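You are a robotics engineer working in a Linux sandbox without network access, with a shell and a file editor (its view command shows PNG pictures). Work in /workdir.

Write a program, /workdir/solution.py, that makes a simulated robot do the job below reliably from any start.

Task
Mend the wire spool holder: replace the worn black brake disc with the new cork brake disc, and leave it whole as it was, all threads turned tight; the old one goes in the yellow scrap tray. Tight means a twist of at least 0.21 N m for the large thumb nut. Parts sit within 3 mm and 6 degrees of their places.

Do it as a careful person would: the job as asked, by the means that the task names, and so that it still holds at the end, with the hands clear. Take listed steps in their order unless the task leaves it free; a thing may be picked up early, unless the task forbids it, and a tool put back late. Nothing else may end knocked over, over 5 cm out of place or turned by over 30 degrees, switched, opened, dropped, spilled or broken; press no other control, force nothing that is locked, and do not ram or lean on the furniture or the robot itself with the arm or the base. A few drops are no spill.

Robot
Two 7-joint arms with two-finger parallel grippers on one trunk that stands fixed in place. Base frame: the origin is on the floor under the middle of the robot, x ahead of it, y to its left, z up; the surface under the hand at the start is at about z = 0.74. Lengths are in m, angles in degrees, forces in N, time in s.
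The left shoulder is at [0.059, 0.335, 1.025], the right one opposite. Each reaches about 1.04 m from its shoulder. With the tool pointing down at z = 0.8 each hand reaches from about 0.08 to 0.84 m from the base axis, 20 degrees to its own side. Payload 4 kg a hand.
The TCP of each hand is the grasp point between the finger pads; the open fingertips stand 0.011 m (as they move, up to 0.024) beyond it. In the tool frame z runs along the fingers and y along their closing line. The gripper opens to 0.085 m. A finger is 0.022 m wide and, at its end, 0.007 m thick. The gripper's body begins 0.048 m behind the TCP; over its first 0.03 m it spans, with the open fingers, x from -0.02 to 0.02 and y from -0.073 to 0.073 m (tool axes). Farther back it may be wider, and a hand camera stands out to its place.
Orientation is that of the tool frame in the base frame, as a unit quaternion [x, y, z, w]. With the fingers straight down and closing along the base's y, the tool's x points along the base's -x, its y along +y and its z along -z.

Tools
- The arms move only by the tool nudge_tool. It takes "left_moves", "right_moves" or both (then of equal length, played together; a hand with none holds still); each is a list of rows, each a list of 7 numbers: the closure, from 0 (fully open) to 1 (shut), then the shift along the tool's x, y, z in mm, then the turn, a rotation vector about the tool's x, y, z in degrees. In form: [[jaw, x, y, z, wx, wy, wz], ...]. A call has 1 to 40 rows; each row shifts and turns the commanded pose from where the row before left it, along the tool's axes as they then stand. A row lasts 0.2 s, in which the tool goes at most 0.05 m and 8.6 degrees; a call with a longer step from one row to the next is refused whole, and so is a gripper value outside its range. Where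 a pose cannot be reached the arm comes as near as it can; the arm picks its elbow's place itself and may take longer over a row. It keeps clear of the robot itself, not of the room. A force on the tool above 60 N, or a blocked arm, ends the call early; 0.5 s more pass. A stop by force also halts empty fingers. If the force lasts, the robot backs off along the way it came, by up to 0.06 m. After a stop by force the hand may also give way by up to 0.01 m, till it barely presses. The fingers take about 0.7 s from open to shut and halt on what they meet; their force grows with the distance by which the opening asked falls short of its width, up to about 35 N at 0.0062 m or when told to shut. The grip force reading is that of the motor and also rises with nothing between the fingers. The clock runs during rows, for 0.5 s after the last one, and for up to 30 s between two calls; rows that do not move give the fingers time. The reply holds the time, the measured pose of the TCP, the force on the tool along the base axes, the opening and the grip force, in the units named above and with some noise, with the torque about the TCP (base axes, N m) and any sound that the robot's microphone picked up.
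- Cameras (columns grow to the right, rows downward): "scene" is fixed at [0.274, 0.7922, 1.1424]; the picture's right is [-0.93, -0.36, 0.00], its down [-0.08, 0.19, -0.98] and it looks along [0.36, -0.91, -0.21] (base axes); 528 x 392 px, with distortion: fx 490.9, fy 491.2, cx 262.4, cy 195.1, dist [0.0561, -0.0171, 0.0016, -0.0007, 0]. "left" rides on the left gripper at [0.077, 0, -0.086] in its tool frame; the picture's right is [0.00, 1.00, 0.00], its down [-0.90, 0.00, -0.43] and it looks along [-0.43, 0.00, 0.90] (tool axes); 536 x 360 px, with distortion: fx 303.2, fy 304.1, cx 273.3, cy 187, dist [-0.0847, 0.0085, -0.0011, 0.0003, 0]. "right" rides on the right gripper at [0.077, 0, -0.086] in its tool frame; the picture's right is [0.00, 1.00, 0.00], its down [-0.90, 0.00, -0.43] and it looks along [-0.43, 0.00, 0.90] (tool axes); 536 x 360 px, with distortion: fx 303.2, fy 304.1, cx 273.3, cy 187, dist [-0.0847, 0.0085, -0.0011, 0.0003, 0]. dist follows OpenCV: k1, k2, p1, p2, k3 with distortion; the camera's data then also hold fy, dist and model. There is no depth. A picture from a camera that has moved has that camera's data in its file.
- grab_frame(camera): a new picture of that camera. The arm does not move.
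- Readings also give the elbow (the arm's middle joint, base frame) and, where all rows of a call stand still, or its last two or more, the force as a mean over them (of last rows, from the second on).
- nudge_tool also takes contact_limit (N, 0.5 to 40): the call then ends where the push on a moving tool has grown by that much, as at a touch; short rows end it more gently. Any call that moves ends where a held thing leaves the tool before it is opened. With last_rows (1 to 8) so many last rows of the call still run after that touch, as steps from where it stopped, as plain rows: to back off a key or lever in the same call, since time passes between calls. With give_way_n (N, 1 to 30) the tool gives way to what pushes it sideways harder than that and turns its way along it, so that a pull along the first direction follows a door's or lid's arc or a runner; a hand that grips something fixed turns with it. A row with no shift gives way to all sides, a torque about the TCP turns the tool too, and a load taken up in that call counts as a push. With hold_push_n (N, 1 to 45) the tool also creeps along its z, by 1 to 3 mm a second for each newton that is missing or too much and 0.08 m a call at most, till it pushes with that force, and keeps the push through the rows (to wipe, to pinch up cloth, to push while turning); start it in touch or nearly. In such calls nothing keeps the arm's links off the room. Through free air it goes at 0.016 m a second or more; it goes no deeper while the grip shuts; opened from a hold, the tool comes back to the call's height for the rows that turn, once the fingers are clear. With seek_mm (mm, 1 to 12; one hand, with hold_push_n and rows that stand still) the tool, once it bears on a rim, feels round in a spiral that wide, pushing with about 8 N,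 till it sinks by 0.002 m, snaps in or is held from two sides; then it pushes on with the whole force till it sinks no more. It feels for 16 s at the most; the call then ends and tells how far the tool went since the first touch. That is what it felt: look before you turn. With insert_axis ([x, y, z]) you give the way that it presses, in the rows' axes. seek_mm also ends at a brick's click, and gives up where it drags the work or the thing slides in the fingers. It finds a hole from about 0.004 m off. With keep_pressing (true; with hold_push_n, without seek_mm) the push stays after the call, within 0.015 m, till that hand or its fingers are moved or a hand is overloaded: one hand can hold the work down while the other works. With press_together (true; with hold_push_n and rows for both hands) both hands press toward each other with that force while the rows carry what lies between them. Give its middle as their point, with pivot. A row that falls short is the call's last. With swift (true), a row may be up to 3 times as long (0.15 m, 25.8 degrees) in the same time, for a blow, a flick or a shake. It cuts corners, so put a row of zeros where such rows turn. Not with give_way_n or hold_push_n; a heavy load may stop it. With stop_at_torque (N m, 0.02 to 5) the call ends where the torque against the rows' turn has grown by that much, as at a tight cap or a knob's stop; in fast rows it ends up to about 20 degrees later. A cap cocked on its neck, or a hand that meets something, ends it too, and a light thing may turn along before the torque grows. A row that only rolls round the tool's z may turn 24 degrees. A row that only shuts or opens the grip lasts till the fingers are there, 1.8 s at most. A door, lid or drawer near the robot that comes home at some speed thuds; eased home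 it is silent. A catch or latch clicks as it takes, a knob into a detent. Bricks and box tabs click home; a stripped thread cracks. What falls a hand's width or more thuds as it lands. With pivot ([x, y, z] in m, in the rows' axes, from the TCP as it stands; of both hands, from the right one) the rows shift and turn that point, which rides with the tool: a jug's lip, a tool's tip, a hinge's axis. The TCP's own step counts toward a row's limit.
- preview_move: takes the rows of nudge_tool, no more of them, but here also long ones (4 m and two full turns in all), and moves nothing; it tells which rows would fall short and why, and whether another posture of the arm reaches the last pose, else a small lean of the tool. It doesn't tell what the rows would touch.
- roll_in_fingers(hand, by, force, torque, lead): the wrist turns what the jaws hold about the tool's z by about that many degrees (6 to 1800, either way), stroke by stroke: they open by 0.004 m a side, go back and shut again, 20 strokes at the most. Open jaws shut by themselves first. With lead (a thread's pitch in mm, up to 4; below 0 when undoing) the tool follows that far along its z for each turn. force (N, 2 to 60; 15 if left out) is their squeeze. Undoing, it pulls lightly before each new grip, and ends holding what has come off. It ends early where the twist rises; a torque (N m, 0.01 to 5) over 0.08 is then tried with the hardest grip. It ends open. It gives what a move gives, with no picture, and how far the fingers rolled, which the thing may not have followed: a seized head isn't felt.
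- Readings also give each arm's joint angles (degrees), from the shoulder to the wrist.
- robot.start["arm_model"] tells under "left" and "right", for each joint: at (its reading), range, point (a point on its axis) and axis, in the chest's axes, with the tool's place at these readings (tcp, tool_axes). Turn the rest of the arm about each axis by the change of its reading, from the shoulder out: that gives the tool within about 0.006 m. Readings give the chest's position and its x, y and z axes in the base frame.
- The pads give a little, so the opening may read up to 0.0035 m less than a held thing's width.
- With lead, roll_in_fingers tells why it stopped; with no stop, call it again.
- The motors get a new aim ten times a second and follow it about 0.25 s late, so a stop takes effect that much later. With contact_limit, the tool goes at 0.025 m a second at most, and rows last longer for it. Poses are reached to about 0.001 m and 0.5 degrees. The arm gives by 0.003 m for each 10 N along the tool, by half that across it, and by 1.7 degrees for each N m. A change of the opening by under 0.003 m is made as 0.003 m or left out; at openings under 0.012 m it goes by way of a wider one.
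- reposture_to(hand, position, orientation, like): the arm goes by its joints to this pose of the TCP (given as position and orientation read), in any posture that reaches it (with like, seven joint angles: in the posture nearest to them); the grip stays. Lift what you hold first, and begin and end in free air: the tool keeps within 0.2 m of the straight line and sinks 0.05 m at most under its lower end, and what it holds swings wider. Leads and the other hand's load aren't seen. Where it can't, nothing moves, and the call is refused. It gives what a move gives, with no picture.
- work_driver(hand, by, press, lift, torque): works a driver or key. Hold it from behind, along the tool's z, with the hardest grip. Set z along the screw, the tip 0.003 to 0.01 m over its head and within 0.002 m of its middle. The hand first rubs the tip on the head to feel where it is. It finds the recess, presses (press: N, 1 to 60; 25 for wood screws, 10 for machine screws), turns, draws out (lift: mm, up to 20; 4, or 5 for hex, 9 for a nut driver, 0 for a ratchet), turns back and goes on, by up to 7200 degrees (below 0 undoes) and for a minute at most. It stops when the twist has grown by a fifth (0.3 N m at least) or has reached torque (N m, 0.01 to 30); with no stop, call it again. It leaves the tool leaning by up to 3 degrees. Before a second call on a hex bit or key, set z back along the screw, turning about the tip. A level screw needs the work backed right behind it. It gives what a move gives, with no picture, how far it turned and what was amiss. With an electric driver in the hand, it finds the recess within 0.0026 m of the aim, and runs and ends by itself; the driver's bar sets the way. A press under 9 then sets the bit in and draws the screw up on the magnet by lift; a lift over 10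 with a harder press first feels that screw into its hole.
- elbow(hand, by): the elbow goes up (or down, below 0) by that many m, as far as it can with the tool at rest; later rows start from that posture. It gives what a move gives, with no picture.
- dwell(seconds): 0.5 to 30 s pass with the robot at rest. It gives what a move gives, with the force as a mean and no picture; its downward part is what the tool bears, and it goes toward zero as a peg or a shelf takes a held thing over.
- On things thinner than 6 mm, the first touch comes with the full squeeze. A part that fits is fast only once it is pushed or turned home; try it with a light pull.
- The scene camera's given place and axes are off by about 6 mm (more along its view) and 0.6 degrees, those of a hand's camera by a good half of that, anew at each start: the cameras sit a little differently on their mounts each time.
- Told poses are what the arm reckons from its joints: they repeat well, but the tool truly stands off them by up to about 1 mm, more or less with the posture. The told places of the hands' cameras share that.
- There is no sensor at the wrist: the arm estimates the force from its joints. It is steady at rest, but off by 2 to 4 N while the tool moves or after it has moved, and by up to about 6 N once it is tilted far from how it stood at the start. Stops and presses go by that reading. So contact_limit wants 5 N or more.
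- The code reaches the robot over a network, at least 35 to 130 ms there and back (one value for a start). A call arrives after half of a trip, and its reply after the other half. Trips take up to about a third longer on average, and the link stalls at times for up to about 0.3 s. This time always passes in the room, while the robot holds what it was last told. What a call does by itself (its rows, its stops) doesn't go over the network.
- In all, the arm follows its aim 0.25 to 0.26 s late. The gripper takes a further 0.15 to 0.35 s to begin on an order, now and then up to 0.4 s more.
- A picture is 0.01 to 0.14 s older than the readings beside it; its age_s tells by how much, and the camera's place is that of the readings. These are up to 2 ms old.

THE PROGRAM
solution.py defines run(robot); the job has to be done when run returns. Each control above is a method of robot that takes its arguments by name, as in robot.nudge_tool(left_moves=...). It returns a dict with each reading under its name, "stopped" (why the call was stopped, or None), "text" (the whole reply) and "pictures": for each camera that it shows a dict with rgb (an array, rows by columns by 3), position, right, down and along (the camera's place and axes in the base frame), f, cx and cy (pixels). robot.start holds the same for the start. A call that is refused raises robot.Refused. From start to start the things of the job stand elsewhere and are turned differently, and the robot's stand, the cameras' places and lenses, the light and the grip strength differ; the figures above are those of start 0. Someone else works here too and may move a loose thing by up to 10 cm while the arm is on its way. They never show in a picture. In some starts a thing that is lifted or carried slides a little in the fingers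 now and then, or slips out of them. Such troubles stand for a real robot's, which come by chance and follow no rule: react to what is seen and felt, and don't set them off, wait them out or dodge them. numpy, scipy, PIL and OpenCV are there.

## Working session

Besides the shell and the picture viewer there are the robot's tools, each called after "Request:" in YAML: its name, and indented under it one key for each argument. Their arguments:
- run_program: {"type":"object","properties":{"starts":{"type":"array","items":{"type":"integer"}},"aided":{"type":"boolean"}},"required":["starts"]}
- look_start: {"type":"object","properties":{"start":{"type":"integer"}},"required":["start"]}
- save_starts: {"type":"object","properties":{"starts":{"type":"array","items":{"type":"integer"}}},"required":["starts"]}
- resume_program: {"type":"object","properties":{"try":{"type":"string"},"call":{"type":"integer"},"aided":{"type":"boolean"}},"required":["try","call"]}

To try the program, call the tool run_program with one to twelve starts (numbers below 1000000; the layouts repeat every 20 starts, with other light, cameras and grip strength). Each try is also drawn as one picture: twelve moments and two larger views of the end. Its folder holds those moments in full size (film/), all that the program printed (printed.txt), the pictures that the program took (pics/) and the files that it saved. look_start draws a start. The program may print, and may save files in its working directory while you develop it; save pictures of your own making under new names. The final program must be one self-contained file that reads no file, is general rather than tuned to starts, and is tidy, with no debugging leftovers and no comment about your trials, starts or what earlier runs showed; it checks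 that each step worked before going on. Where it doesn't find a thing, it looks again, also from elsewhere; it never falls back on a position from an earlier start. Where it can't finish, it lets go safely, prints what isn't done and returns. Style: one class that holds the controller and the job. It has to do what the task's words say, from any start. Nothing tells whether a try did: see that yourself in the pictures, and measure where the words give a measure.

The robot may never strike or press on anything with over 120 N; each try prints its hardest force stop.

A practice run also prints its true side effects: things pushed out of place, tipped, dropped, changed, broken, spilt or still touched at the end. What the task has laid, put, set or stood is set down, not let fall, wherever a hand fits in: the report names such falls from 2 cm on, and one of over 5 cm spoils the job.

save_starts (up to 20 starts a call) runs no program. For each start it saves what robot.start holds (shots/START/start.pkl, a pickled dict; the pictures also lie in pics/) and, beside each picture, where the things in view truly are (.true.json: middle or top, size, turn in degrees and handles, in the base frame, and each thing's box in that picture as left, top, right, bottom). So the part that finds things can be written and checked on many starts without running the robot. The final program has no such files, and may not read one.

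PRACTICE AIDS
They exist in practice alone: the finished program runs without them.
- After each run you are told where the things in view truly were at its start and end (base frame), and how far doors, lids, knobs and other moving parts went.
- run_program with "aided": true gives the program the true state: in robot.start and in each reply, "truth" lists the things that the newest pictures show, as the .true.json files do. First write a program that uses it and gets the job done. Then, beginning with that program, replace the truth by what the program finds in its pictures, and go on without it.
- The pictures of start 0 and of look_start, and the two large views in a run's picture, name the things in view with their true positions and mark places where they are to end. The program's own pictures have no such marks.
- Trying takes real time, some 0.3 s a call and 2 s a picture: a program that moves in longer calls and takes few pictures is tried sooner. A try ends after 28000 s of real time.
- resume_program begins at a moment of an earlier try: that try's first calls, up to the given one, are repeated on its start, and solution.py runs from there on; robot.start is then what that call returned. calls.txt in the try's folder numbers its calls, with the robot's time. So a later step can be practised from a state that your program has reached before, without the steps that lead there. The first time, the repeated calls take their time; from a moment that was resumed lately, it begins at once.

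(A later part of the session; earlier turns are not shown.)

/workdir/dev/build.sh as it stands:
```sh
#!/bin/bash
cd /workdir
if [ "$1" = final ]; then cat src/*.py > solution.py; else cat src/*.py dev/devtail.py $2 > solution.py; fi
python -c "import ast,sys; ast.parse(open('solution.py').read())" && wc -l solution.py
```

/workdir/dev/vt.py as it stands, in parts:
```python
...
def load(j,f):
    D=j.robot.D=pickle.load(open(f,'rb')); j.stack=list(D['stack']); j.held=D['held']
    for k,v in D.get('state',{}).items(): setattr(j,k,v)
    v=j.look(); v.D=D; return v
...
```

```bash
cd /workdir; cat runs/023_start103/printed.txt; ls runs/023_start103/pics/*_left.png | wc -l; cat dev/mos.py; python - <<'E'
import json,glob
for f in sorted(glob.glob('runs/023_start103/pics/*_left.json')):
    d=json.load(open(f)); print(f[-13:-5], [round(x,3) for x in d['position']], [round(x,2) for x in d['along']])
E
```

```text
Setback: the plate has slid in the fingers.
Setback: something is in the hand's way.
The cork disc is fitted, the nut is tight and the worn disc lies in the tray.
77
import sys
from PIL import Image
out=sys.argv[1]; cols=int(sys.argv[2]); sc=float(sys.argv[3]); fs=sys.argv[4:]
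ims=[Image.open(f).convert('RGB') for f in fs]
w=int(max(i.width for i in ims)*sc); h=int(max(i.height for i in ims)*sc)
W=Image.new('RGB',(w*cols,h*((len(ims)+cols-1)//cols)))
for k,i in enumerate(ims): W.paste(i.resize((int(i.width*sc),int(i.height*sc)),Image.LANCZOS),(w*(k%cols),h*(k//cols)))
W.save(out)
000_left [0.327, 0.219, 1.248] [0.43, 0.0, -0.9]
007_left [0.402, 0.179, 1.176] [0.43, 0.0, -0.9]
011_left [0.282, 0.05, 1.176] [0.43, 0.0, -0.9]
017_left [0.547, 0.161, 1.062] [0.0, -0.49, -0.87]
021_left [0.548, -0.013, 1.036] [-0.0, 0.44, -0.9]
026_left [0.619, 0.09, 1.036] [-0.4, -0.14, -0.9]
030_left [0.471, 0.051, 1.036] [0.43, 0.08, -0.9]
034_left [0.471, 0.054, 1.036] [0.43, 0.08, -0.9]
086_left [0.52, 0.14, 1.033] [0.15, -0.4, -0.9]
094_left [0.436, -0.1, 0.915] [0.0, 0.43, -0.9]
100_left [0.436, -0.101, 0.913] [0.0, 0.43, -0.9]
107_left [0.546, 0.104, 1.062] [0.0, -0.49, -0.87]
118_left [0.546, 0.105, 1.059] [0.0, -0.49, -0.87]
124_left [0.654, 0.183, 0.94] [0.0, -0.49, -0.87]
129_left [0.653, 0.183, 0.946] [0.0, -0.49, -0.87]
135_left [0.547, 0.104, 1.06] [0.0, -0.49, -0.87]
146_left [0.547, 0.104, 1.057] [0.0, -0.49, -0.87]
151_left [0.534, 0.254, 0.939] [0.0, -0.49, -0.87]
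157_left [0.534, 0.254, 0.936] [0.0, -0.49, -0.87]
162_left [0.547, 0.103, 1.061] [0.0, -0.49, -0.87]
172_left [0.547, 0.102, 1.065] [0.0, -0.49, -0.87]
177_left [0.63, 0.274, 0.947] [0.0, -0.49, -0.87]
182_left [0.631, 0.274, 0.981] [0.0, -0.49, -0.87]
187_left [0.546, 0.102, 1.06] [0.0, -0.49, -0.87]
195_left [0.546, 0.101, 1.056] [0.0, -0.49, -0.87]
200_left [0.558, 0.347, 0.936] [0.0, -0.49, -0.87]
205_left [0.559, 0.347, 0.929] [0.0, -0.49, -0.87]
211_left [0.546, 0.102, 1.062] [-0.0, -0.49, -0.87]
220_left [0.546, 0.101, 1.056] [0.0, -0.49, -0.87]
225_left [0.548, -0.121, 0.964] [0.0, -0.28, -0.96]
229_left [0.55, -0.122, 0.949] [0.0, -0.28, -0.96]
234_left [0.549, -0.123, 0.938] [0.0, -0.28, -0.96]
240_left [0.432, 0.238, 0.925] [-0.0, -0.49, -0.87]
242_left [0.432, 0.238, 0.925] [-0.0, -0.49, -0.87]
247_left [0.432, 0.239, 0.886] [-0.0, -0.49, -0.87]
253_left [0.545, 0.101, 1.063] [-0.0, -0.49, -0.87]
262_left [0.547, 0.102, 1.063] [0.0, -0.49, -0.87]
267_left [0.559, 0.349, 0.927] [-0.0, -0.49, -0.87]
269_left [0.559, 0.349, 0.927] [-0.0, -0.49, -0.87]
275_left [0.558, 0.348, 0.886] [-0.0, -0.49, -0.87]
281_left [0.545, 0.101, 1.064] [0.0, -0.49, -0.87]
288_left [0.403, 0.18, 1.175] [0.43, -0.0, -0.9]
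293_left [0.463, 0.324, 0.94] [-0.0, -0.49, -0.87]
298_left [0.463, 0.323, 0.934] [0.0, -0.49, -0.87]
302_left [0.547, 0.103, 1.062] [-0.0, -0.49, -0.87]
307_left [0.463, 0.323, 0.925] [-0.0, -0.49, -0.87]
309_left [0.463, 0.323, 0.925] [-0.0, -0.49, -0.87]
317_left [0.462, 0.324, 0.885] [-0.0, -0.49, -0.87]
323_left [0.547, 0.103, 1.064] [-0.0, -0.49, -0.87]
332_left [0.547, 0.102, 1.06] [-0.0, -0.49, -0.87]
336_left [0.631, 0.273, 0.975] [-0.0, -0.49, -0.87]
338_left [0.631, 0.273, 0.975] [-0.0, -0.49, -0.87]
350_left [0.403, 0.179, 1.176] [0.43, 0.0, -0.9]
355_left [0.547, 0.102, 1.062] [-0.0, -0.49, -0.87]
359_left [0.629, 0.273, 0.977] [-0.0, -0.49, -0.87]
361_left [0.629, 0.273, 0.977] [-0.0, -0.49, -0.87]
367_left [0.631, 0.274, 0.894] [-0.0, -0.49, -0.87]
373_left [0.547, 0.102, 1.073] [-0.0, -0.49, -0.87]
385_left [0.548, 0.101, 1.062] [-0.0, -0.49, -0.87]
390_left [0.534, 0.252, 0.931] [-0.0, -0.49, -0.87]
392_left [0.534, 0.252, 0.931] [-0.0, -0.49, -0.87]
397_left [0.535, 0.254, 0.887] [-0.0, -0.49, -0.87]
403_left [0.547, 0.105, 1.064] [-0.0, -0.49, -0.87]
413_left [0.546, 0.105, 1.061] [-0.0, -0.49, -0.87]
418_left [0.626, 0.258, 0.94] [-0.0, -0.49, -0.87]
421_left [0.654, 0.184, 0.94] [0.0, -0.49, -0.87]
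423_left [0.654, 0.184, 0.94] [0.0, -0.49, -0.87]
431_left [0.655, 0.182, 0.888] [-0.0, -0.49, -0.87]
437_left [0.547, 0.105, 1.066] [-0.0, -0.49, -0.87]
449_left [0.547, 0.105, 1.062] [0.0, -0.49, -0.87]
454_left [0.436, -0.099, 0.907] [-0.0, 0.43, -0.9]
456_left [0.436, -0.099, 0.907] [-0.0, 0.43, -0.9]
462_left [0.436, -0.099, 0.863] [-0.0, 0.43, -0.9]
471_left [0.52, 0.141, 1.041] [0.15, -0.4, -0.9]
513_left [0.624, 0.069, 1.034] [-0.43, -0.0, -0.9]
529_left [0.546, -0.008, 1.036] [0.0, 0.43, -0.9]
537_left [0.403, 0.18, 1.176] [0.43, 0.0, -0.9]
```

```bash
cd /workdir; P=runs/023_start103/pics; python dev/mos.py v/m.png 3 0.9 $P/{253,275,281,293,317,323,338,367,373}_left.png; sed -n 275,352p runs/023_start103/calls.txt | tr '\n' ';'
```

```text
275 443.6 s dwell;276 443.7 s grab_frame;277 445.8 s nudge_tool;278 448.3 s nudge_tool;279 451.0 s nudge_tool;280 452.5 s nudge_tool;281 453.6 s dwell;282 453.6 s grab_frame;283 454.5 s nudge_tool;284 455.4 s nudge_tool;285 461.4 s nudge_tool;286 462.5 s nudge_tool;287 469.2 s nudge_tool;288 470.1 s nudge_tool;289 471.1 s dwell;290 471.1 s grab_frame;291 472.7 s nudge_tool;292 475.2 s nudge_tool;293 476.2 s dwell;294 476.3 s grab_frame;295 477.5 s dwell;296 477.5 s grab_frame;297 479.2 s nudge_tool;298 483.1 s nudge_tool;299 483.9 s nudge_tool;300 491.2 s nudge_tool;301 492.0 s nudge_tool;302 495.5 s nudge_tool;303 496.9 s nudge_tool;304 498.3 s reposture_to;305 499.1 s nudge_tool;306 500.1 s dwell;307 500.2 s grab_frame;308 503.3 s nudge_tool;309 506.8 s nudge_tool;310 508.7 s elbow;311 509.7 s dwell;312 509.8 s grab_frame;313 511.2 s nudge_tool;314 513.0 s nudge_tool;315 514.0 s dwell;316 514.1 s grab_frame;317 515.3 s dwell;318 515.3 s grab_frame;319 516.2 s nudge_tool;320 520.2 s nudge_tool;321 521.2 s nudge_tool;322 522.3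 s dwell;323 522.3 s grab_frame;324 524.3 s nudge_tool;325 526.3 s nudge_tool;326 528.0 s nudge_tool;327 528.8 s nudge_tool;328 529.8 s dwell;329 529.9 s grab_frame;330 530.8 s nudge_tool;331 531.7 s nudge_tool;332 532.7 s nudge_tool;333 533.6 s nudge_tool;334 534.6 s nudge_tool;335 540.1 s nudge_tool;336 541.5 s nudge_tool;337 546.6 s nudge_tool;338 547.4 s nudge_tool;339 548.5 s dwell;340 548.5 s grab_frame;341 550.0 s nudge_tool;342 551.6 s nudge_tool;343 552.8 s nudge_tool;344 553.8 s dwell;345 553.8 s grab_frame;346 555.0 s dwell;347 555.0 s grab_frame;348 555.9 s nudge_tool;349 558.2 s nudge_tool;350 559.2 s nudge_tool;351 560.2 s dwell;352 560.3 s grab_frame;
```

View /workdir/v/m.png

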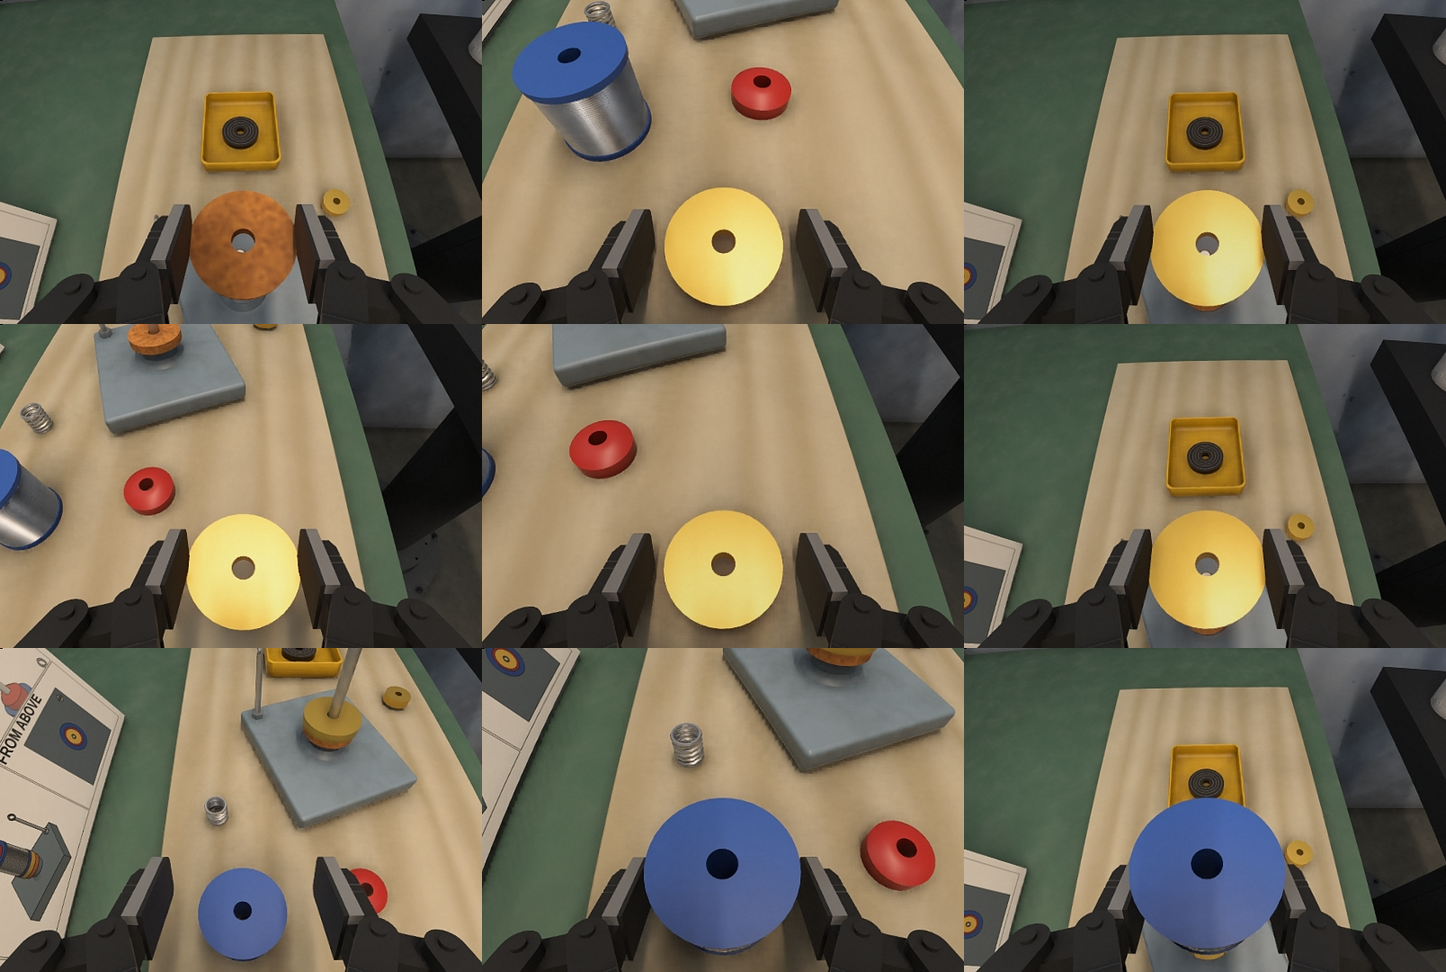

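```bash
cd /workdir; cp solution.py dev/final_v1.py; dev/build.sh dev
```

```text
1486 solution.py
```

Request:
run_program:
  starts: [103,104,46,49,52,57,58,40]
  aided: true

```text
start 103: the program ran to its end; ended at 753 s after 436 calls; force stops 0; side effects: none; picture: runs/024_start103/film.png
truly, at the start (base frame, m): spool holder foot middle [0.548, 0.069, 0.831], turned -69.0 degrees; cork brake disc middle [0.433, 0.205, 0.756], turned -114.0 degrees; brass carrier plate middle [0.548, 0.069, 0.8], turned -69.0 degrees; small blue spool middle [0.548, 0.069, 0.831], turned -69.0 degrees; red clamp collar middle [0.548, 0.069, 0.864], turned -69.0 degrees; brake spring middle [0.548, 0.069, 0.882], turned -69.0 degrees; large thumb nut middle [0.548, 0.069, 0.9], turned -69.0 degrees; worn black brake disc middle [0.548, 0.069, 0.792], turned -69.0 degrees; scrap tray top [0.551, -0.128, 0.756], turned -89.0 degrees; yellow scrap tray middle [0.551, -0.128, 0.764], turned -89.0 degrees; spool holder board middle [0.547, 0.062, 0.746], turned -89.0 degrees
truly, at the end (base frame, m): spool holder foot middle [0.548, 0.068, 0.831], turned -69.0 degrees; cork brake disc middle [0.548, 0.068, 0.792], turned -114.0 degrees; brass carrier plate middle [0.547, 0.069, 0.8], turned -70.0 degrees; small blue spool middle [0.547, 0.068, 0.831], turned -70.0 degrees; red clamp collar middle [0.548, 0.069, 0.864], turned -71.0 degrees; brake spring middle [0.548, 0.07, 0.882], turned -69.0 degrees; large thumb nut middle [0.548, 0.068, 0.9], turned -10.0 degrees; worn black brake disc middle [0.553, -0.127, 0.76], turned -73.0 degrees; scrap tray top [0.551, -0.128, 0.756], turned -89.0 degrees; spool holder board middle [0.547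, 0.062, 0.746], turned -89.0 degrees
Setback: something is in the hand's way.
The cork disc is fitted, the nut is tight and the worn disc lies in the tray.
clock 752.6 looks 65 calls 436

start 104: the program ran to its end; ended at 756 s after 432 calls; force stops 0; side effects: none; picture: runs/024_start104/film.png
truly, at the start (base frame, m): spool holder foot middle [0.611, 0.056, 0.831], turned -56.0 degrees; cork brake disc middle [0.634, 0.251, 0.756], turned -108.0 degrees; brass carrier plate middle [0.611, 0.056, 0.8], turned -56.0 degrees; small blue spool middle [0.611, 0.056, 0.831], turned -56.0 degrees; red clamp collar middle [0.611, 0.056, 0.864], turned -56.0 degrees; brake spring middle [0.611, 0.056, 0.882], turned -56.0 degrees; large thumb nut middle [0.611, 0.056, 0.9], turned -56.0 degrees; worn black brake disc middle [0.611, 0.056, 0.792], turned -56.0 degrees; scrap tray top [0.588, -0.157, 0.756], turned -90.0 degrees; spool holder board middle [0.587, 0.033, 0.746], turned -90.0 degrees; yellow scrap tray middle [0.588, -0.157, 0.764], turned -90.0 degrees
truly, at the end (base frame, m): spool holder foot middle [0.611, 0.056, 0.831], turned -56.0 degrees; cork brake disc middle [0.611, 0.056, 0.792], turned -107.0 degrees; brass carrier plate middle [0.611, 0.055, 0.8], turned -57.0 degrees; small blue spool middle [0.612, 0.056, 0.831], turned -56.0 degrees; red clamp collar middle [0.611, 0.055, 0.864], turned -56.0 degrees; brake spring middle [0.611, 0.056, 0.882], turned -58.0 degrees; large thumb nut middle [0.611, 0.056, 0.9], turned -8.0 degrees; worn black brake disc middle [0.587, -0.155, 0.76], turned -55.0 degrees; scrap tray top [0.588, -0.157, 0.756], turned -90.0 degrees; spool holder board middle [0.587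, 0.033, 0.746], turned -90.0 degrees
The cork disc is fitted, the nut is tight and the worn disc lies in the tray.
clock 755.6 looks 63 calls 432

start 46: the program ran to its end; ended at 741 s after 428 calls; force stops 0; side effects: none; picture: runs/024_start46/film.png
truly, at the start (base frame, m): spool holder foot middle [0.575, 0.091, 0.831], turned -127.0 degrees; cork brake disc middle [0.548, 0.238, 0.756], turned -110.0 degrees; brass carrier plate middle [0.575, 0.091, 0.8], turned -127.0 degrees; small blue spool middle [0.575, 0.091, 0.831], turned -127.0 degrees; red clamp collar middle [0.575, 0.091, 0.864], turned -127.0 degrees; brake spring middle [0.575, 0.091, 0.882], turned -127.0 degrees; large thumb nut middle [0.575, 0.091, 0.9], turned -127.0 degrees; worn black brake disc middle [0.575, 0.091, 0.792], turned -127.0 degrees; scrap tray top [0.594, -0.124, 0.756], turned -92.0 degrees; yellow scrap tray middle [0.594, -0.124, 0.764], turned -92.0 degrees; spool holder board middle [0.599, 0.066, 0.746], turned -92.0 degrees
truly, at the end (base frame, m): spool holder foot middle [0.575, 0.091, 0.831], turned -127.0 degrees; cork brake disc middle [0.575, 0.09, 0.792], turned -108.0 degrees; brass carrier plate middle [0.575, 0.091, 0.8], turned -126.0 degrees; small blue spool middle [0.576, 0.091, 0.831], turned -117.0 degrees; red clamp collar middle [0.576, 0.091, 0.864], turned -136.0 degrees; brake spring middle [0.575, 0.091, 0.882], turned -125.0 degrees; large thumb nut middle [0.575, 0.091, 0.9], turned -67.0 degrees; worn black brake disc middle [0.594, -0.125, 0.76], turned -131.0 degrees; scrap tray top [0.593, -0.127, 0.756], turned -92.0 degrees; spool holder board middle [0.599, 0.066, 0.746], turned -92.0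 degrees
The cork disc is fitted, the nut is tight and the worn disc lies in the tray.
clock 741.3 looks 64 calls 428

start 49: the program ran to its end; ended at 759 s after 433 calls; force stops 0; side effects: none; picture: runs/024_start49/film.png
truly, at the start (base frame, m): spool holder foot middle [0.454, 0.082, 0.831], turned -92.0 degrees; cork brake disc middle [0.418, 0.317, 0.756], turned 141.0 degrees; brass carrier plate middle [0.454, 0.082, 0.8], turned -92.0 degrees; small blue spool middle [0.454, 0.082, 0.831], turned -92.0 degrees; red clamp collar middle [0.454, 0.082, 0.864], turned -92.0 degrees; brake spring middle [0.454, 0.082, 0.882], turned -92.0 degrees; large thumb nut middle [0.454, 0.082, 0.9], turned -92.0 degrees; worn black brake disc middle [0.454, 0.082, 0.792], turned -92.0 degrees; scrap tray top [0.481, -0.12, 0.756], turned -89.0 degrees; yellow scrap tray middle [0.481, -0.12, 0.764], turned -89.0 degrees
truly, at the end (base frame, m): spool holder foot middle [0.455, 0.082, 0.831], turned -92.0 degrees; cork brake disc middle [0.455, 0.082, 0.792], turned 138.0 degrees; brass carrier plate middle [0.455, 0.082, 0.8], turned -84.0 degrees; small blue spool middle [0.454, 0.083, 0.831], turned -96.0 degrees; red clamp collar middle [0.455, 0.082, 0.864], turned -97.0 degrees; brake spring middle [0.455, 0.084, 0.882], turned -93.0 degrees; large thumb nut middle [0.455, 0.082, 0.9], turned -38.0 degrees; worn black brake disc middle [0.48, -0.121, 0.76], turned -82.0 degrees; scrap tray top [0.481, -0.12, 0.756], turned -89.0 degrees; spool holder board middle [0.478, 0.07, 0.746], turned -89.0 degrees; spool holder leaflet middle [0.83, 0.099, 0.873], turned -93.0 degrees; yellow scrap tray middle [0.481, -0.12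, 0.764], turned -89.0 degrees
The cork disc is fitted, the nut is tight and the worn disc lies in the tray.
clock 758.3 looks 64 calls 433

start 52: the program ran to its end; ended at 820 s after 434 calls; force stops 0; side effects: none; picture: runs/024_start52/film.png
truly, at the start (base frame, m): spool holder foot middle [0.528, 0.169, 0.831], turned -115.0 degrees; cork brake disc middle [0.563, 0.39, 0.756], turned -125.0 degrees; brass carrier plate middle [0.528, 0.169, 0.8], turned -115.0 degrees; small blue spool middle [0.528, 0.169, 0.831], turned -115.0 degrees; red clamp collar middle [0.528, 0.169, 0.864], turned -115.0 degrees; brake spring middle [0.528, 0.169, 0.882], turned -115.0 degrees; large thumb nut middle [0.528, 0.169, 0.9], turned -115.0 degrees; worn black brake disc middle [0.528, 0.169, 0.792], turned -115.0 degrees; scrap tray top [0.561, -0.01, 0.756], turned -90.0 degrees; yellow scrap tray middle [0.561, -0.01, 0.764], turned -90.0 degrees; spool holder board middle [0.562, 0.18, 0.746], turned -90.0 degrees
truly, at the end (base frame, m): spool holder foot middle [0.528, 0.169, 0.831], turned -115.0 degrees; cork brake disc middle [0.529, 0.169, 0.792], turned -127.0 degrees; brass carrier plate middle [0.528, 0.169, 0.8], turned -115.0 degrees; small blue spool middle [0.528, 0.168, 0.831], turned -115.0 degrees; red clamp collar middle [0.528, 0.168, 0.864], turned -111.0 degrees; brake spring middle [0.528, 0.169, 0.882], turned -114.0 degrees; large thumb nut middle [0.528, 0.169, 0.9], turned -55.0 degrees; worn black brake disc middle [0.562, -0.011, 0.76], turned -132.0 degrees; scrap tray top [0.561, -0.011, 0.756], turned -90.0 degrees; spool holder board middle [0.562, 0.179, 0.746], turned -90.0 degrees; yellow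 scrap tray middle [0.561, -0.011, 0.764], turned -90.0 degrees
Setback: something is in the hand's way.
The cork disc is fitted, the nut is tight and the worn disc lies in the tray.
clock 819.7 looks 64 calls 434

start 57: the program ran to its end; ended at 757 s after 423 calls; force stops 0; side effects: none; picture: runs/024_start57/film.png
truly, at the start (base frame, m): spool holder foot middle [0.464, 0.194, 0.831], turned -77.0 degrees; cork brake disc middle [0.434, 0.399, 0.756], turned 111.0 degrees; brass carrier plate middle [0.464, 0.194, 0.8], turned -77.0 degrees; small blue spool middle [0.464, 0.194, 0.831], turned -77.0 degrees; red clamp collar middle [0.464, 0.194, 0.864], turned -77.0 degrees; brake spring middle [0.464, 0.194, 0.882], turned -77.0 degrees; large thumb nut middle [0.464, 0.194, 0.9], turned -77.0 degrees; worn black brake disc middle [0.464, 0.194, 0.792], turned -77.0 degrees; scrap tray top [0.44, -0.006, 0.756], turned -92.0 degrees; yellow scrap tray middle [0.44, -0.006, 0.764], turned -92.0 degrees; spool holder board middle [0.446, 0.184, 0.746], turned -92.0 degrees
truly, at the end (base frame, m): spool holder foot middle [0.464, 0.194, 0.831], turned -77.0 degrees; cork brake disc middle [0.464, 0.193, 0.792], turned 109.0 degrees; brass carrier plate middle [0.464, 0.193, 0.8], turned -77.0 degrees; small blue spool middle [0.464, 0.193, 0.831], turned -87.0 degrees; red clamp collar middle [0.464, 0.194, 0.864], turned -77.0 degrees; brake spring middle [0.464, 0.194, 0.882], turned -66.0 degrees; large thumb nut middle [0.464, 0.194, 0.9], turned -20.0 degrees; worn black brake disc middle [0.44, -0.005, 0.76], turned -76.0 degrees; scrap tray top [0.44, -0.007, 0.756], turned -92.0 degrees; spool holder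 board middle [0.446, 0.184, 0.746], turned -92.0 degrees; yellow scrap tray middle [0.44, -0.007, 0.764], turned -92.0 degrees; spool holder leaflet middle [0.787, 0.14, 0.873], turned -105.0 degrees
The cork disc is fitted, the nut is tight and the worn disc lies in the tray.
clock 756.4 looks 63 calls 423

start 58: the program ran to its end; ended at 727 s after 436 calls; force stops 0; side effects: none; picture: runs/024_start58/film.png
truly, at the start (base frame, m): spool holder foot middle [0.537, 0.092, 0.831], turned -82.0 degrees; cork brake disc middle [0.491, 0.321, 0.756], turned -154.0 degrees; brass carrier plate middle [0.537, 0.092, 0.8], turned -82.0 degrees; small blue spool middle [0.537, 0.092, 0.831], turned -82.0 degrees; red clamp collar middle [0.537, 0.092, 0.864], turned -82.0 degrees; brake spring middle [0.537, 0.092, 0.882], turned -82.0 degrees; large thumb nut middle [0.537, 0.092, 0.9], turned -82.0 degrees; worn black brake disc middle [0.537, 0.092, 0.792], turned -82.0 degrees; scrap tray top [0.545, -0.084, 0.756], turned -94.0 degrees; yellow scrap tray middle [0.545, -0.084, 0.764], turned -94.0 degrees
truly, at the end (base frame, m): spool holder foot middle [0.537, 0.092, 0.831], turned -82.0 degrees; cork brake disc middle [0.538, 0.092, 0.792], turned -154.0 degrees; brass carrier plate middle [0.537, 0.093, 0.8], turned -85.0 degrees; small blue spool middle [0.538, 0.093, 0.831], turned -88.0 degrees; red clamp collar middle [0.538, 0.093, 0.864], turned -89.0 degrees; brake spring middle [0.539, 0.092, 0.882], turned -75.0 degrees; large thumb nut middle [0.537, 0.092, 0.9], turned -23.0 degrees; worn black brake disc middle [0.546, -0.082, 0.76], turned -76.0 degrees; scrap tray top [0.546, -0.085, 0.756], turned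 -94.0 degrees; spool holder board middle [0.56, 0.106, 0.746], turned -94.0 degrees; yellow scrap tray middle [0.546, -0.085, 0.764], turned -94.0 degrees
The cork disc is fitted, the nut is tight and the worn disc lies in the tray.
clock 727.3 looks 65 calls 436

start 40: the program ran to its end; ended at 777 s after 426 calls; force stops 0; side effects: none; picture: runs/024_start40/film.png
truly, at the start (base frame, m): spool holder foot middle [0.534, 0.094, 0.831], turned -75.0 degrees; cork brake disc middle [0.707, 0.181, 0.756], turned -54.0 degrees; brass carrier plate middle [0.534, 0.094, 0.8], turned -75.0 degrees; small blue spool middle [0.534, 0.094, 0.831], turned -75.0 degrees; red clamp collar middle [0.534, 0.094, 0.864], turned -75.0 degrees; brake spring middle [0.534, 0.094, 0.882], turned -75.0 degrees; large thumb nut middle [0.534, 0.094, 0.9], turned -75.0 degrees; worn black brake disc middle [0.534, 0.094, 0.792], turned -75.0 degrees; scrap tray top [0.587, -0.069, 0.756], turned -89.0 degrees
truly, at the end (base frame, m): spool holder foot middle [0.534, 0.094, 0.831], turned -75.0 degrees; cork brake disc middle [0.534, 0.094, 0.792], turned -64.0 degrees; brass carrier plate middle [0.534, 0.094, 0.8], turned -85.0 degrees; small blue spool middle [0.534, 0.094, 0.831], turned -75.0 degrees; red clamp collar middle [0.533, 0.094, 0.864], turned -85.0 degrees; brake spring middle [0.534, 0.094, 0.882], turned -71.0 degrees; large thumb nut middle [0.534, 0.094, 0.9], turned -17.0 degrees; worn black brake disc middle [0.588, -0.069, 0.76], turned -105.0 degrees; scrap tray top [0.587, -0.069, 0.756], turned -89.0 degrees; spool holder board middle [0.583, 0.121, 0.746], turned -89.0 degrees; yellow scrap tray middle [0.587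, -0.069, 0.764], turned -89.0 degrees
The cork disc is fitted, the nut is tight and the worn disc lies in the tray.
clock 776.7 looks 63 calls 426
```

```bash
cd /workdir; for s in 103 52; do echo == $s; grep -n -B14 -A8 "! .*hand's way" runs/024_start$s/log.txt | head -40 | cut -c1-260; done
```

```text
== 103
73-  121.0 #52     . nudge_tool 1 [0.5473, 0.0674, 0.9252] F [-1.8, -0.4, -1.4] w 0.0441 J [61, 54, 73, 75, -51, 85, -103] 
74-  125.7 #53     . nudge_tool 14 [0.5474, 0.0676, 0.9253] F [-0.2, 1.3, -0.8] w 0.0441 J [-2, 59, -74, 72, 56, 87, 106] 
75-  127.4 #54     . nudge_tool 1 [0.5475, 0.0684, 0.9255] F [-0.9, 3.3, -0.3] w 0.0307 J [-2, 59, -74, 72, 56, 87, 106] 
76-  132.1 #55     . nudge_tool 14 [0.5477, 0.0689, 0.9265] F [0.5, 3.5, -2.2] w 0.0307 J [61, 55, 75, 75, -53, 86, -102] 
77-  134.3 #56     . nudge_tool 1 [0.5477, 0.0688, 0.9266] F [-0.8, -0.2, -1.2] w 0.0444 J [61, 55, 75, 76, -53, 86, -102] 
78-  139.1 #57     . nudge_tool 14 [0.5474, 0.0683, 0.9262] F [-0.4, -0.4, 0.4] w 0.0444 J [-1, 55, -67, 72, 50, 82, 109] 
79-  140.5 #58     . nudge_tool 1 [0.5472, 0.0683, 0.9267] F [-0.9, 0.7, 0.8] w 0.0319 J [-1, 55, -67, 72, 50, 83, 109] 
80-  145.2 #59     . nudge_tool 14 [0.5474, 0.0687, 0.9282] F [-0.1, 3.6, 0.1] w 0.0316 J [62, 56, 77, 75, -54, 88, -102] 
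81-  145.2 #59     > thread_holds
82-  146.3 #60      . nudge_tool 2 contact_limit=6.0 [0.547, 0.0675, 0.9368] F [-1.2, -1.4, -2.0] w 0.0316 J [62, 55, 77, 74, -53, 89, -102] 
83-  146.3 #60     < thread_holds False  cpu 0.0
84-  146.3 #60     > lift_off
85-  147.5 #61      . nudge_tool 3 contact_limit=12.0 [0.5475, 0.0681, 0.948] F [-1.5, -0.6, -2.5] w 0.0316 J [61, 54, 77, 73, -52, 90, -102] 
86-  148.2 #62      . nudge_tool 1 contact_limit=12.0 [0.5474, 0.0681, 0.9479] F [-1.5, -0.7, -2.4] w 0.0316 J [61, 54, 77, 73, -52, 90, -102] 
87:  148.2 #62     ! lift_off something is in the hand's way
88:  148.2 #62    ! undo_nut something is in the hand's way
89-  148.2 #62    > recover
90-  148.2 #62     > lift_off
91-  149.0 #63     . nudge_tool 1 contact_limit=20.0 [0.5477, 0.0683, 0.9498] F [-1.4, -0.3, -2.1] w 0.0316 J [61, 54, 77, 73, -52, 90, -102] 
92-  149.0 #63     > go_home
93-  149.7 #64      . nudge_tool 1 [0.5472, 0.068, 0.9602] F [-1.2, -0.8, -1.1] w 0.0316 J [61, 54, 77, 72, -52, 91, -103] 
94-  158.1 #65      . nudge_tool 39 [0.4792, 0.1794, 0.9592] F [-0.9, -1.2, -1.7] w 0.0316 J [30, 23, 14, 95, -6, 63, 166] 
95-  159.6 #66      . nudge_tool 4 [0.4785, 0.1787, 1.0895] F [-0.6, -0.3, -1.4] w 0.0316 J [29, 18, 13, 77, -4, 85, 164] 
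96-  160.3 #67      . nudge_tool 1 [0.4785, 0.1787, 1.0893] F [-0.8, 0.1, -1.5] w 0.0316 J [29, 18, 13, 77, -4, 85, 164] 
== 52
77-  132.5 #56     . nudge_tool 1 [0.5275, 0.1686, 0.9248] F [-0.9, -0.9, 0.0] w 0.0444 J [58, 49, 75, 89, -48, 79, -90] 
78-  137.3 #57     . nudge_tool 14 [0.5281, 0.168, 0.9252] F [-0.2, -0.3, 0.5] w 0.0444 J [-17, 52, -72, 86, 49, 79, 112] 
79-  139.3 #58     . nudge_tool 1 [0.5279, 0.169, 0.9254] F [1.1, 2.5, 0.9] w 0.0319 J [-17, 52, -72, 86, 49, 79, 112] 
80-  144.0 #59     . nudge_tool 14 [0.5279, 0.1684, 0.9263] F [-0.4, 0.5, -2.0] w 0.0319 J [60, 55, 85, 89, -55, 86, -84] 
81-  145.2 #60     . nudge_tool 1 [0.528, 0.1677, 0.9263] F [0.0, -0.6, -1.1] w 0.0439 J [60, 55, 85, 89, -55, 86, -84] 
82-  149.9 #61     . nudge_tool 14 [0.5272, 0.1686, 0.9268] F [-0.1, -1.3, 0.1] w 0.0439 J [-18, 58, -82, 86, 57, 86, 106] 
83-  151.2 #62     . nudge_tool 1 [0.5272, 0.1688, 0.9268] F [-1.6, 0.9, 0.6] w 0.0316 J [-18, 58, -82, 86, 57, 86, 106] 
84-  155.9 #63     . nudge_tool 14 [0.5275, 0.1685, 0.9282] F [-0.8, 3.5, 0.3] w 0.0316 J [60, 54, 83, 88, -53, 85, -86] 
85-  155.9 #63     > thread_holds
86-  157.2 #64      . nudge_tool 2 contact_limit=6.0 [0.5275, 0.1677, 0.9358] F [0.5, 2.0, 4.6] w 0.0316 J [60, 53, 84, 88, -52, 86, -86] stopped in row 2 (left hand): the force on the tool changed by as much as was asked; the commanded pose now lies on the ro
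87-  157.2 #64     < thread_holds False  cpu 0.0
88-  157.2 #64     > lift_off
89-  158.4 #65      . nudge_tool 3 contact_limit=12.0 [0.5269, 0.1675, 0.9438] F [1.7, -1.2, -1.4] w 0.0316 J [60, 52, 83, 87, -52, 87, -86] 
90-  159.2 #66      . nudge_tool 1 contact_limit=12.0 [0.527, 0.1678, 0.9437] F [1.6, -1.2, -1.4] w 0.0316 J [60, 52, 83, 87, -52, 87, -86] 
91:  159.2 #66     ! lift_off something is in the hand's way
92:  159.2 #66    ! undo_nut something is in the hand's way
93-  159.2 #66    > recover
94-  159.2 #66     > lift_off
95-  160.3 #67     . nudge_tool 2 contact_limit=20.0 [0.527, 0.1678, 0.9504] F [1.4, -1.1, -1.8] w 0.0316 J [60, 52, 83, 86, -51, 87, -86] 
96-  160.3 #67     > go_home
97-  161.1 #68      . nudge_tool 1 [0.5276, 0.1673, 0.9604] F [1.4, -1.1, -0.9] w 0.0316 J [60, 51, 84, 85, -50, 88, -87] 
98-  169.6 #69      . nudge_tool 39 [0.4803, 0.1798, 0.9603] F [-0.4, -1.4, -1.1] w 0.0316 J [31, 23, 17, 94, -8, 63, 168] 
99-  171.2 #70      . nudge_tool 4 [0.4799, 0.1804, 1.09] F [-0.1, -1.1, -0.8] w 0.0316 J [30, 18, 15, 77, -5, 85, 165] 
100-  172.0 #71      . nudge_tool 1 [0.4799, 0.1804, 1.0896] F [-0.1, -1.2, -0.8] w 0.0316 J [30, 18, 15, 77, -5, 85, 165] 
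```

```bash
cd /workdir; sed -n 40,90p runs/024_start103/log.txt | cut -c1-200; echo; grep -n -A12 "thread_holds False" runs/024_start104/log.txt | head -20 | cut -c1-200
```

```text
   35.7 #24       > travel [0.5473 0.0683 0.95  ] -170 0
   45.1 #25        . nudge_tool 1 [0.5467, 0.0679, 0.9509] F [-0.7, -1.6, -0.8] w 0.0444 J [18, 39, -20, 71, 14, 72, 132] 
   46.1 #27       LOOK 7 h -170 t 0
   46.1 #27       < fit_holder <at=[0.5473 0.0683 0.    ] yaw=-69.15 support=0.8279>  cpu 0.5
   46.1 #27      < look_at_holder view ERR [  -0.7   -0.7 -831. ] tilt 0 cpu 0.5
   46.1 #27      < find_on_spindle nut <at=[0.5478 0.0683 0.899 ] axis=[0. 0. 1.] support=0.9565> ERR [-0.2 -0.7 -1. ] tilt 0 cpu 0.1
   46.1 #27      < find_on_spindle nut <at=[0.5477 0.0683 0.8992] axis=[0. 0. 1.] support=0.9571> ERR [-0.3 -0.7 -0.8] tilt 0 cpu 0.1
   46.1 #27      < find_on_spindle nut None  cpu 0.1
   47.6 #28      . nudge_tool 1 [0.5467, 0.0679, 0.9508] F [-0.9, -1.5, -0.7] w 0.0444 J [18, 39, -20, 71, 14, 72, 132] 
   49.6 #29      . nudge_tool 7 contact_limit=7.0 [0.5474, 0.0684, 0.9175] F [-0.1, 0.0, -0.6] w 0.0444 J [18, 41, -20, 74, 14, 68, 132] 
   49.6 #29     < reach_round_nut <at=[0.5477 0.0683 0.8992] axis=[0. 0. 1.] support=0.9571>  cpu 0.7
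   50.8 #30     . nudge_tool 1 [0.5472, 0.0686, 0.9176] F [0.0, 0.1, -0.5] w 0.0313 J [18, 41, -20, 74, 14, 68, 132] 
   55.9 #31     . nudge_tool 14 [0.5479, 0.0691, 0.9186] F [-1.1, 3.2, -0.5] w 0.0313 J [58, 50, 62, 76, -44, 79, -107] 
   57.1 #32     . nudge_tool 1 [0.5471, 0.0674, 0.9185] F [-2.2, -0.7, 0.1] w 0.0444 J [58, 50, 62, 76, -44, 79, -107] 
   61.9 #33     . nudge_tool 14 [0.5469, 0.0682, 0.9189] F [-1.2, -0.2, -0.1] w 0.0444 J [0, 54, -64, 73, 48, 80, 110] 
   63.1 #34     . nudge_tool 1 [0.5467, 0.0683, 0.9189] F [-1.6, 0.6, 0.0] w 0.0316 J [0, 54, -64, 73, 48, 80, 110] 
   67.9 #35     . nudge_tool 14 [0.5474, 0.0698, 0.9195] F [-0.3, 2.7, -5.0] w 0.0316 J [60, 52, 68, 76, -48, 82, -105] 
   69.5 #36     . nudge_tool 1 [0.5475, 0.0697, 0.9197] F [-1.0, -0.8, -2.0] w 0.0435 J [60, 52, 68, 76, -48, 82, -105] 
   74.3 #37     . nudge_tool 14 [0.5474, 0.0679, 0.9203] F [0.0, -0.2, -0.8] w 0.0435 J [-2, 57, -71, 73, 53, 84, 106] 
   76.1 #38     . nudge_tool 1 [0.5472, 0.0683, 0.9204] F [-0.5, 1.8, -0.5] w 0.0319 J [-2, 57, -71, 73, 53, 84, 106] 
   80.9 #39     . nudge_tool 14 [0.5476, 0.0694, 0.9213] F [0.8, 2.8, -1.8] w 0.0319 J [59, 51, 66, 76, -46, 81, -106] 
   82.9 #40     . nudge_tool 1 [0.5477, 0.0693, 0.9215] F [-0.1, -0.4, -1.1] w 0.0441 J [59, 51, 66, 76, -46, 81, -106] 
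   87.8 #41     . nudge_tool 14 [0.5474, 0.0681, 0.9216] F [-1.7, -0.1, 0.3] w 0.0441 J [0, 53, -62, 73, 46, 79, 111] 
   89.5 #42     . nudge_tool 1 [0.5472, 0.0684, 0.9216] F [-1.7, 1.2, 0.2] w 0.0313 J [0, 53, -62, 73, 46, 79, 111] 
   94.3 #43     . nudge_tool 14 [0.5476, 0.0694, 0.9225] F [-0.7, 3.5, -1.2] w 0.0313 J [61, 55, 73, 76, -52, 85, -103] 
   96.3 #44     . nudge_tool 1 [0.5476, 0.0694, 0.9226] F [-1.3, -0.9, 0.0] w 0.0444 J [61, 55, 73, 76, -52, 85, -103] 
  101.1 #45     . nudge_tool 14 [0.5478, 0.0679, 0.9227] F [-1.4, 0.9, -0.1] w 0.0444 J [-2, 59, -74, 72, 56, 86, 106] 
  102.8 #46     . nudge_tool 1 [0.5476, 0.0684, 0.923] F [-1.6, 2.3, 0.1] w 0.0316 J [-2, 59, -74, 72, 56, 86, 106] 
  107.5 #47     . nudge_tool 14 [0.5476, 0.0686, 0.9237] F [1.1, 4.1, -1.6] w 0.0316 J [59, 51, 66, 75, -46, 81, -106] 
  108.5 #48     . nudge_tool 1 [0.5472, 0.0679, 0.924] F [-1.0, 0.8, -0.8] w 0.0441 J [59, 51, 66, 75, -46, 81, -106] 
  113.4 #49     . nudge_tool 14 [0.5476, 0.0686, 0.924] F [-0.9, 0.4, -1.5] w 0.0441 J [0, 52, -62, 73, 46, 80, 111] 
  115.0 #50     . nudge_tool 1 [0.5476, 0.0684, 0.9242] F [-0.8, 0.1, -1.3] w 0.0319 J [0, 52, -62, 73, 46, 80, 111] 
  119.8 #51     . nudge_tool 14 [0.5478, 0.069, 0.9253] F [1.0, 3.1, -1.5] w 0.0319 J [61, 54, 73, 75, -51, 85, -103] 
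  121.0 #52     . nudge_tool 1 [0.5473, 0.0674, 0.9252] F [-1.8, -0.4, -1.4] w 0.0441 J [61, 54, 73, 75, -51, 85, -103] 
  125.7 #53     . nudge_tool 14 [0.5474, 0.0676, 0.9253] F [-0.2, 1.3, -0.8] w 0.0441 J [-2, 59, -74, 72, 56, 87, 106] 
  127.4 #54     . nudge_tool 1 [0.5475, 0.0684, 0.9255] F [-0.9, 3.3, -0.3] w 0.0307 J [-2, 59, -74, 72, 56, 87, 106] 
  132.1 #55     . nudge_tool 14 [0.5477, 0.0689, 0.9265] F [0.5, 3.5, -2.2] w 0.0307 J [61, 55, 75, 75, -53, 86, -102] 
  134.3 #56     . nudge_tool 1 [0.5477, 0.0688, 0.9266] F [-0.8, -0.2, -1.2] w 0.0444 J [61, 55, 75, 76, -53, 86, -102] 
  139.1 #57     . nudge_tool 14 [0.5474, 0.0683, 0.9262] F [-0.4, -0.4, 0.4] w 0.0444 J [-1, 55, -67, 72, 50, 82, 109] 
  140.5 #58     . nudge_tool 1 [0.5472, 0.0683, 0.9267] F [-0.9, 0.7, 0.8] w 0.0319 J [-1, 55, -67, 72, 50, 83, 109] 
  145.2 #59     . nudge_tool 14 [0.5474, 0.0687, 0.9282] F [-0.1, 3.6, 0.1] w 0.0316 J [62, 56, 77, 75, -54, 88, -102] 
  145.2 #59     > thread_holds
  146.3 #60      . nudge_tool 2 contact_limit=6.0 [0.547, 0.0675, 0.9368] F [-1.2, -1.4, -2.0] w 0.0316 J [62, 55, 77, 74, -53, 89, -102] 
  146.3 #60     < thread_holds False  cpu 0.0
  146.3 #60     > lift_off
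  147.5 #61      . nudge_tool 3 contact_limit=12.0 [0.5475, 0.0681, 0.948] F [-1.5, -0.6, -2.5] w 0.0316 J [61, 54, 77, 73, -52, 90, -102] 
  148.2 #62      . nudge_tool 1 contact_limit=12.0 [0.5474, 0.0681, 0.9479] F [-1.5, -0.7, -2.4] w 0.0316 J [61, 54, 77, 73, -52, 90, -102] 
  148.2 #62     ! lift_off something is in the hand's way
  148.2 #62    ! undo_nut something is in the hand's way
  148.2 #62    > recover
  148.2 #62     > lift_off

88:  151.5 #65     < thread_holds False  cpu 0.0
89-  151.5 #65     > lift_off
90-  152.6 #66      . nudge_tool 3 contact_limit=12.0 [0.6107, 0.0568, 0.9479] F [-1.1, 0.7, -2.7] w 0.0317 J [48, 54, 57, 56, -43, 88, -113] 
91-  153.4 #67      . nudge_tool 1 contact_limit=12.0 [0.6104, 0.0568, 0.947] F [-1.2, 0.7, -2.7] w 0.0317 J [48, 54, 57, 56, -43, 88, -113] 
92-  154.4 #69      LOOK 8 h 110 t 0
93-  154.4 #69      < check_hold [-0.0002 -0.001   0.    ] ERR [-0.8 -0.3  1.2] tilt 0 cpu 0.1
94-  158.2 #70     . nudge_tool 10 [0.6103, 0.0568, 0.9473] F [-0.1, -0.2, -2.4] w 0.0317 J [7, 57, -59, 53, 46, 89, 41] 
95-  158.2 #70    > park 0
96-  158.2 #70     < free_spot (<at=[0.486 0.002 0.759] axis=[0. 0. 1.]>,-90)  cpu 0.2
97-  158.2 #70     > set_down [0.486 0.002 0.759] 0.752 -90 0
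98-  158.2 #70      > travel [0.4854 0.0012 0.8271] -90 0
99-  159.2 #71       . nudge_tool 1 [0.6103, 0.057, 0.9499] F [-0.1, -0.5, -2.8] w 0.0317 J [7, 57, -59, 53, 46, 89, 41] 
100-  160.5 #72       . nudge_tool 4 [0.4844, 0.003, 0.95] F [-0.3, -0.3, -1.5] w 0.0317 J [9, 48, -61, 74, 42, 80, 22] 
```

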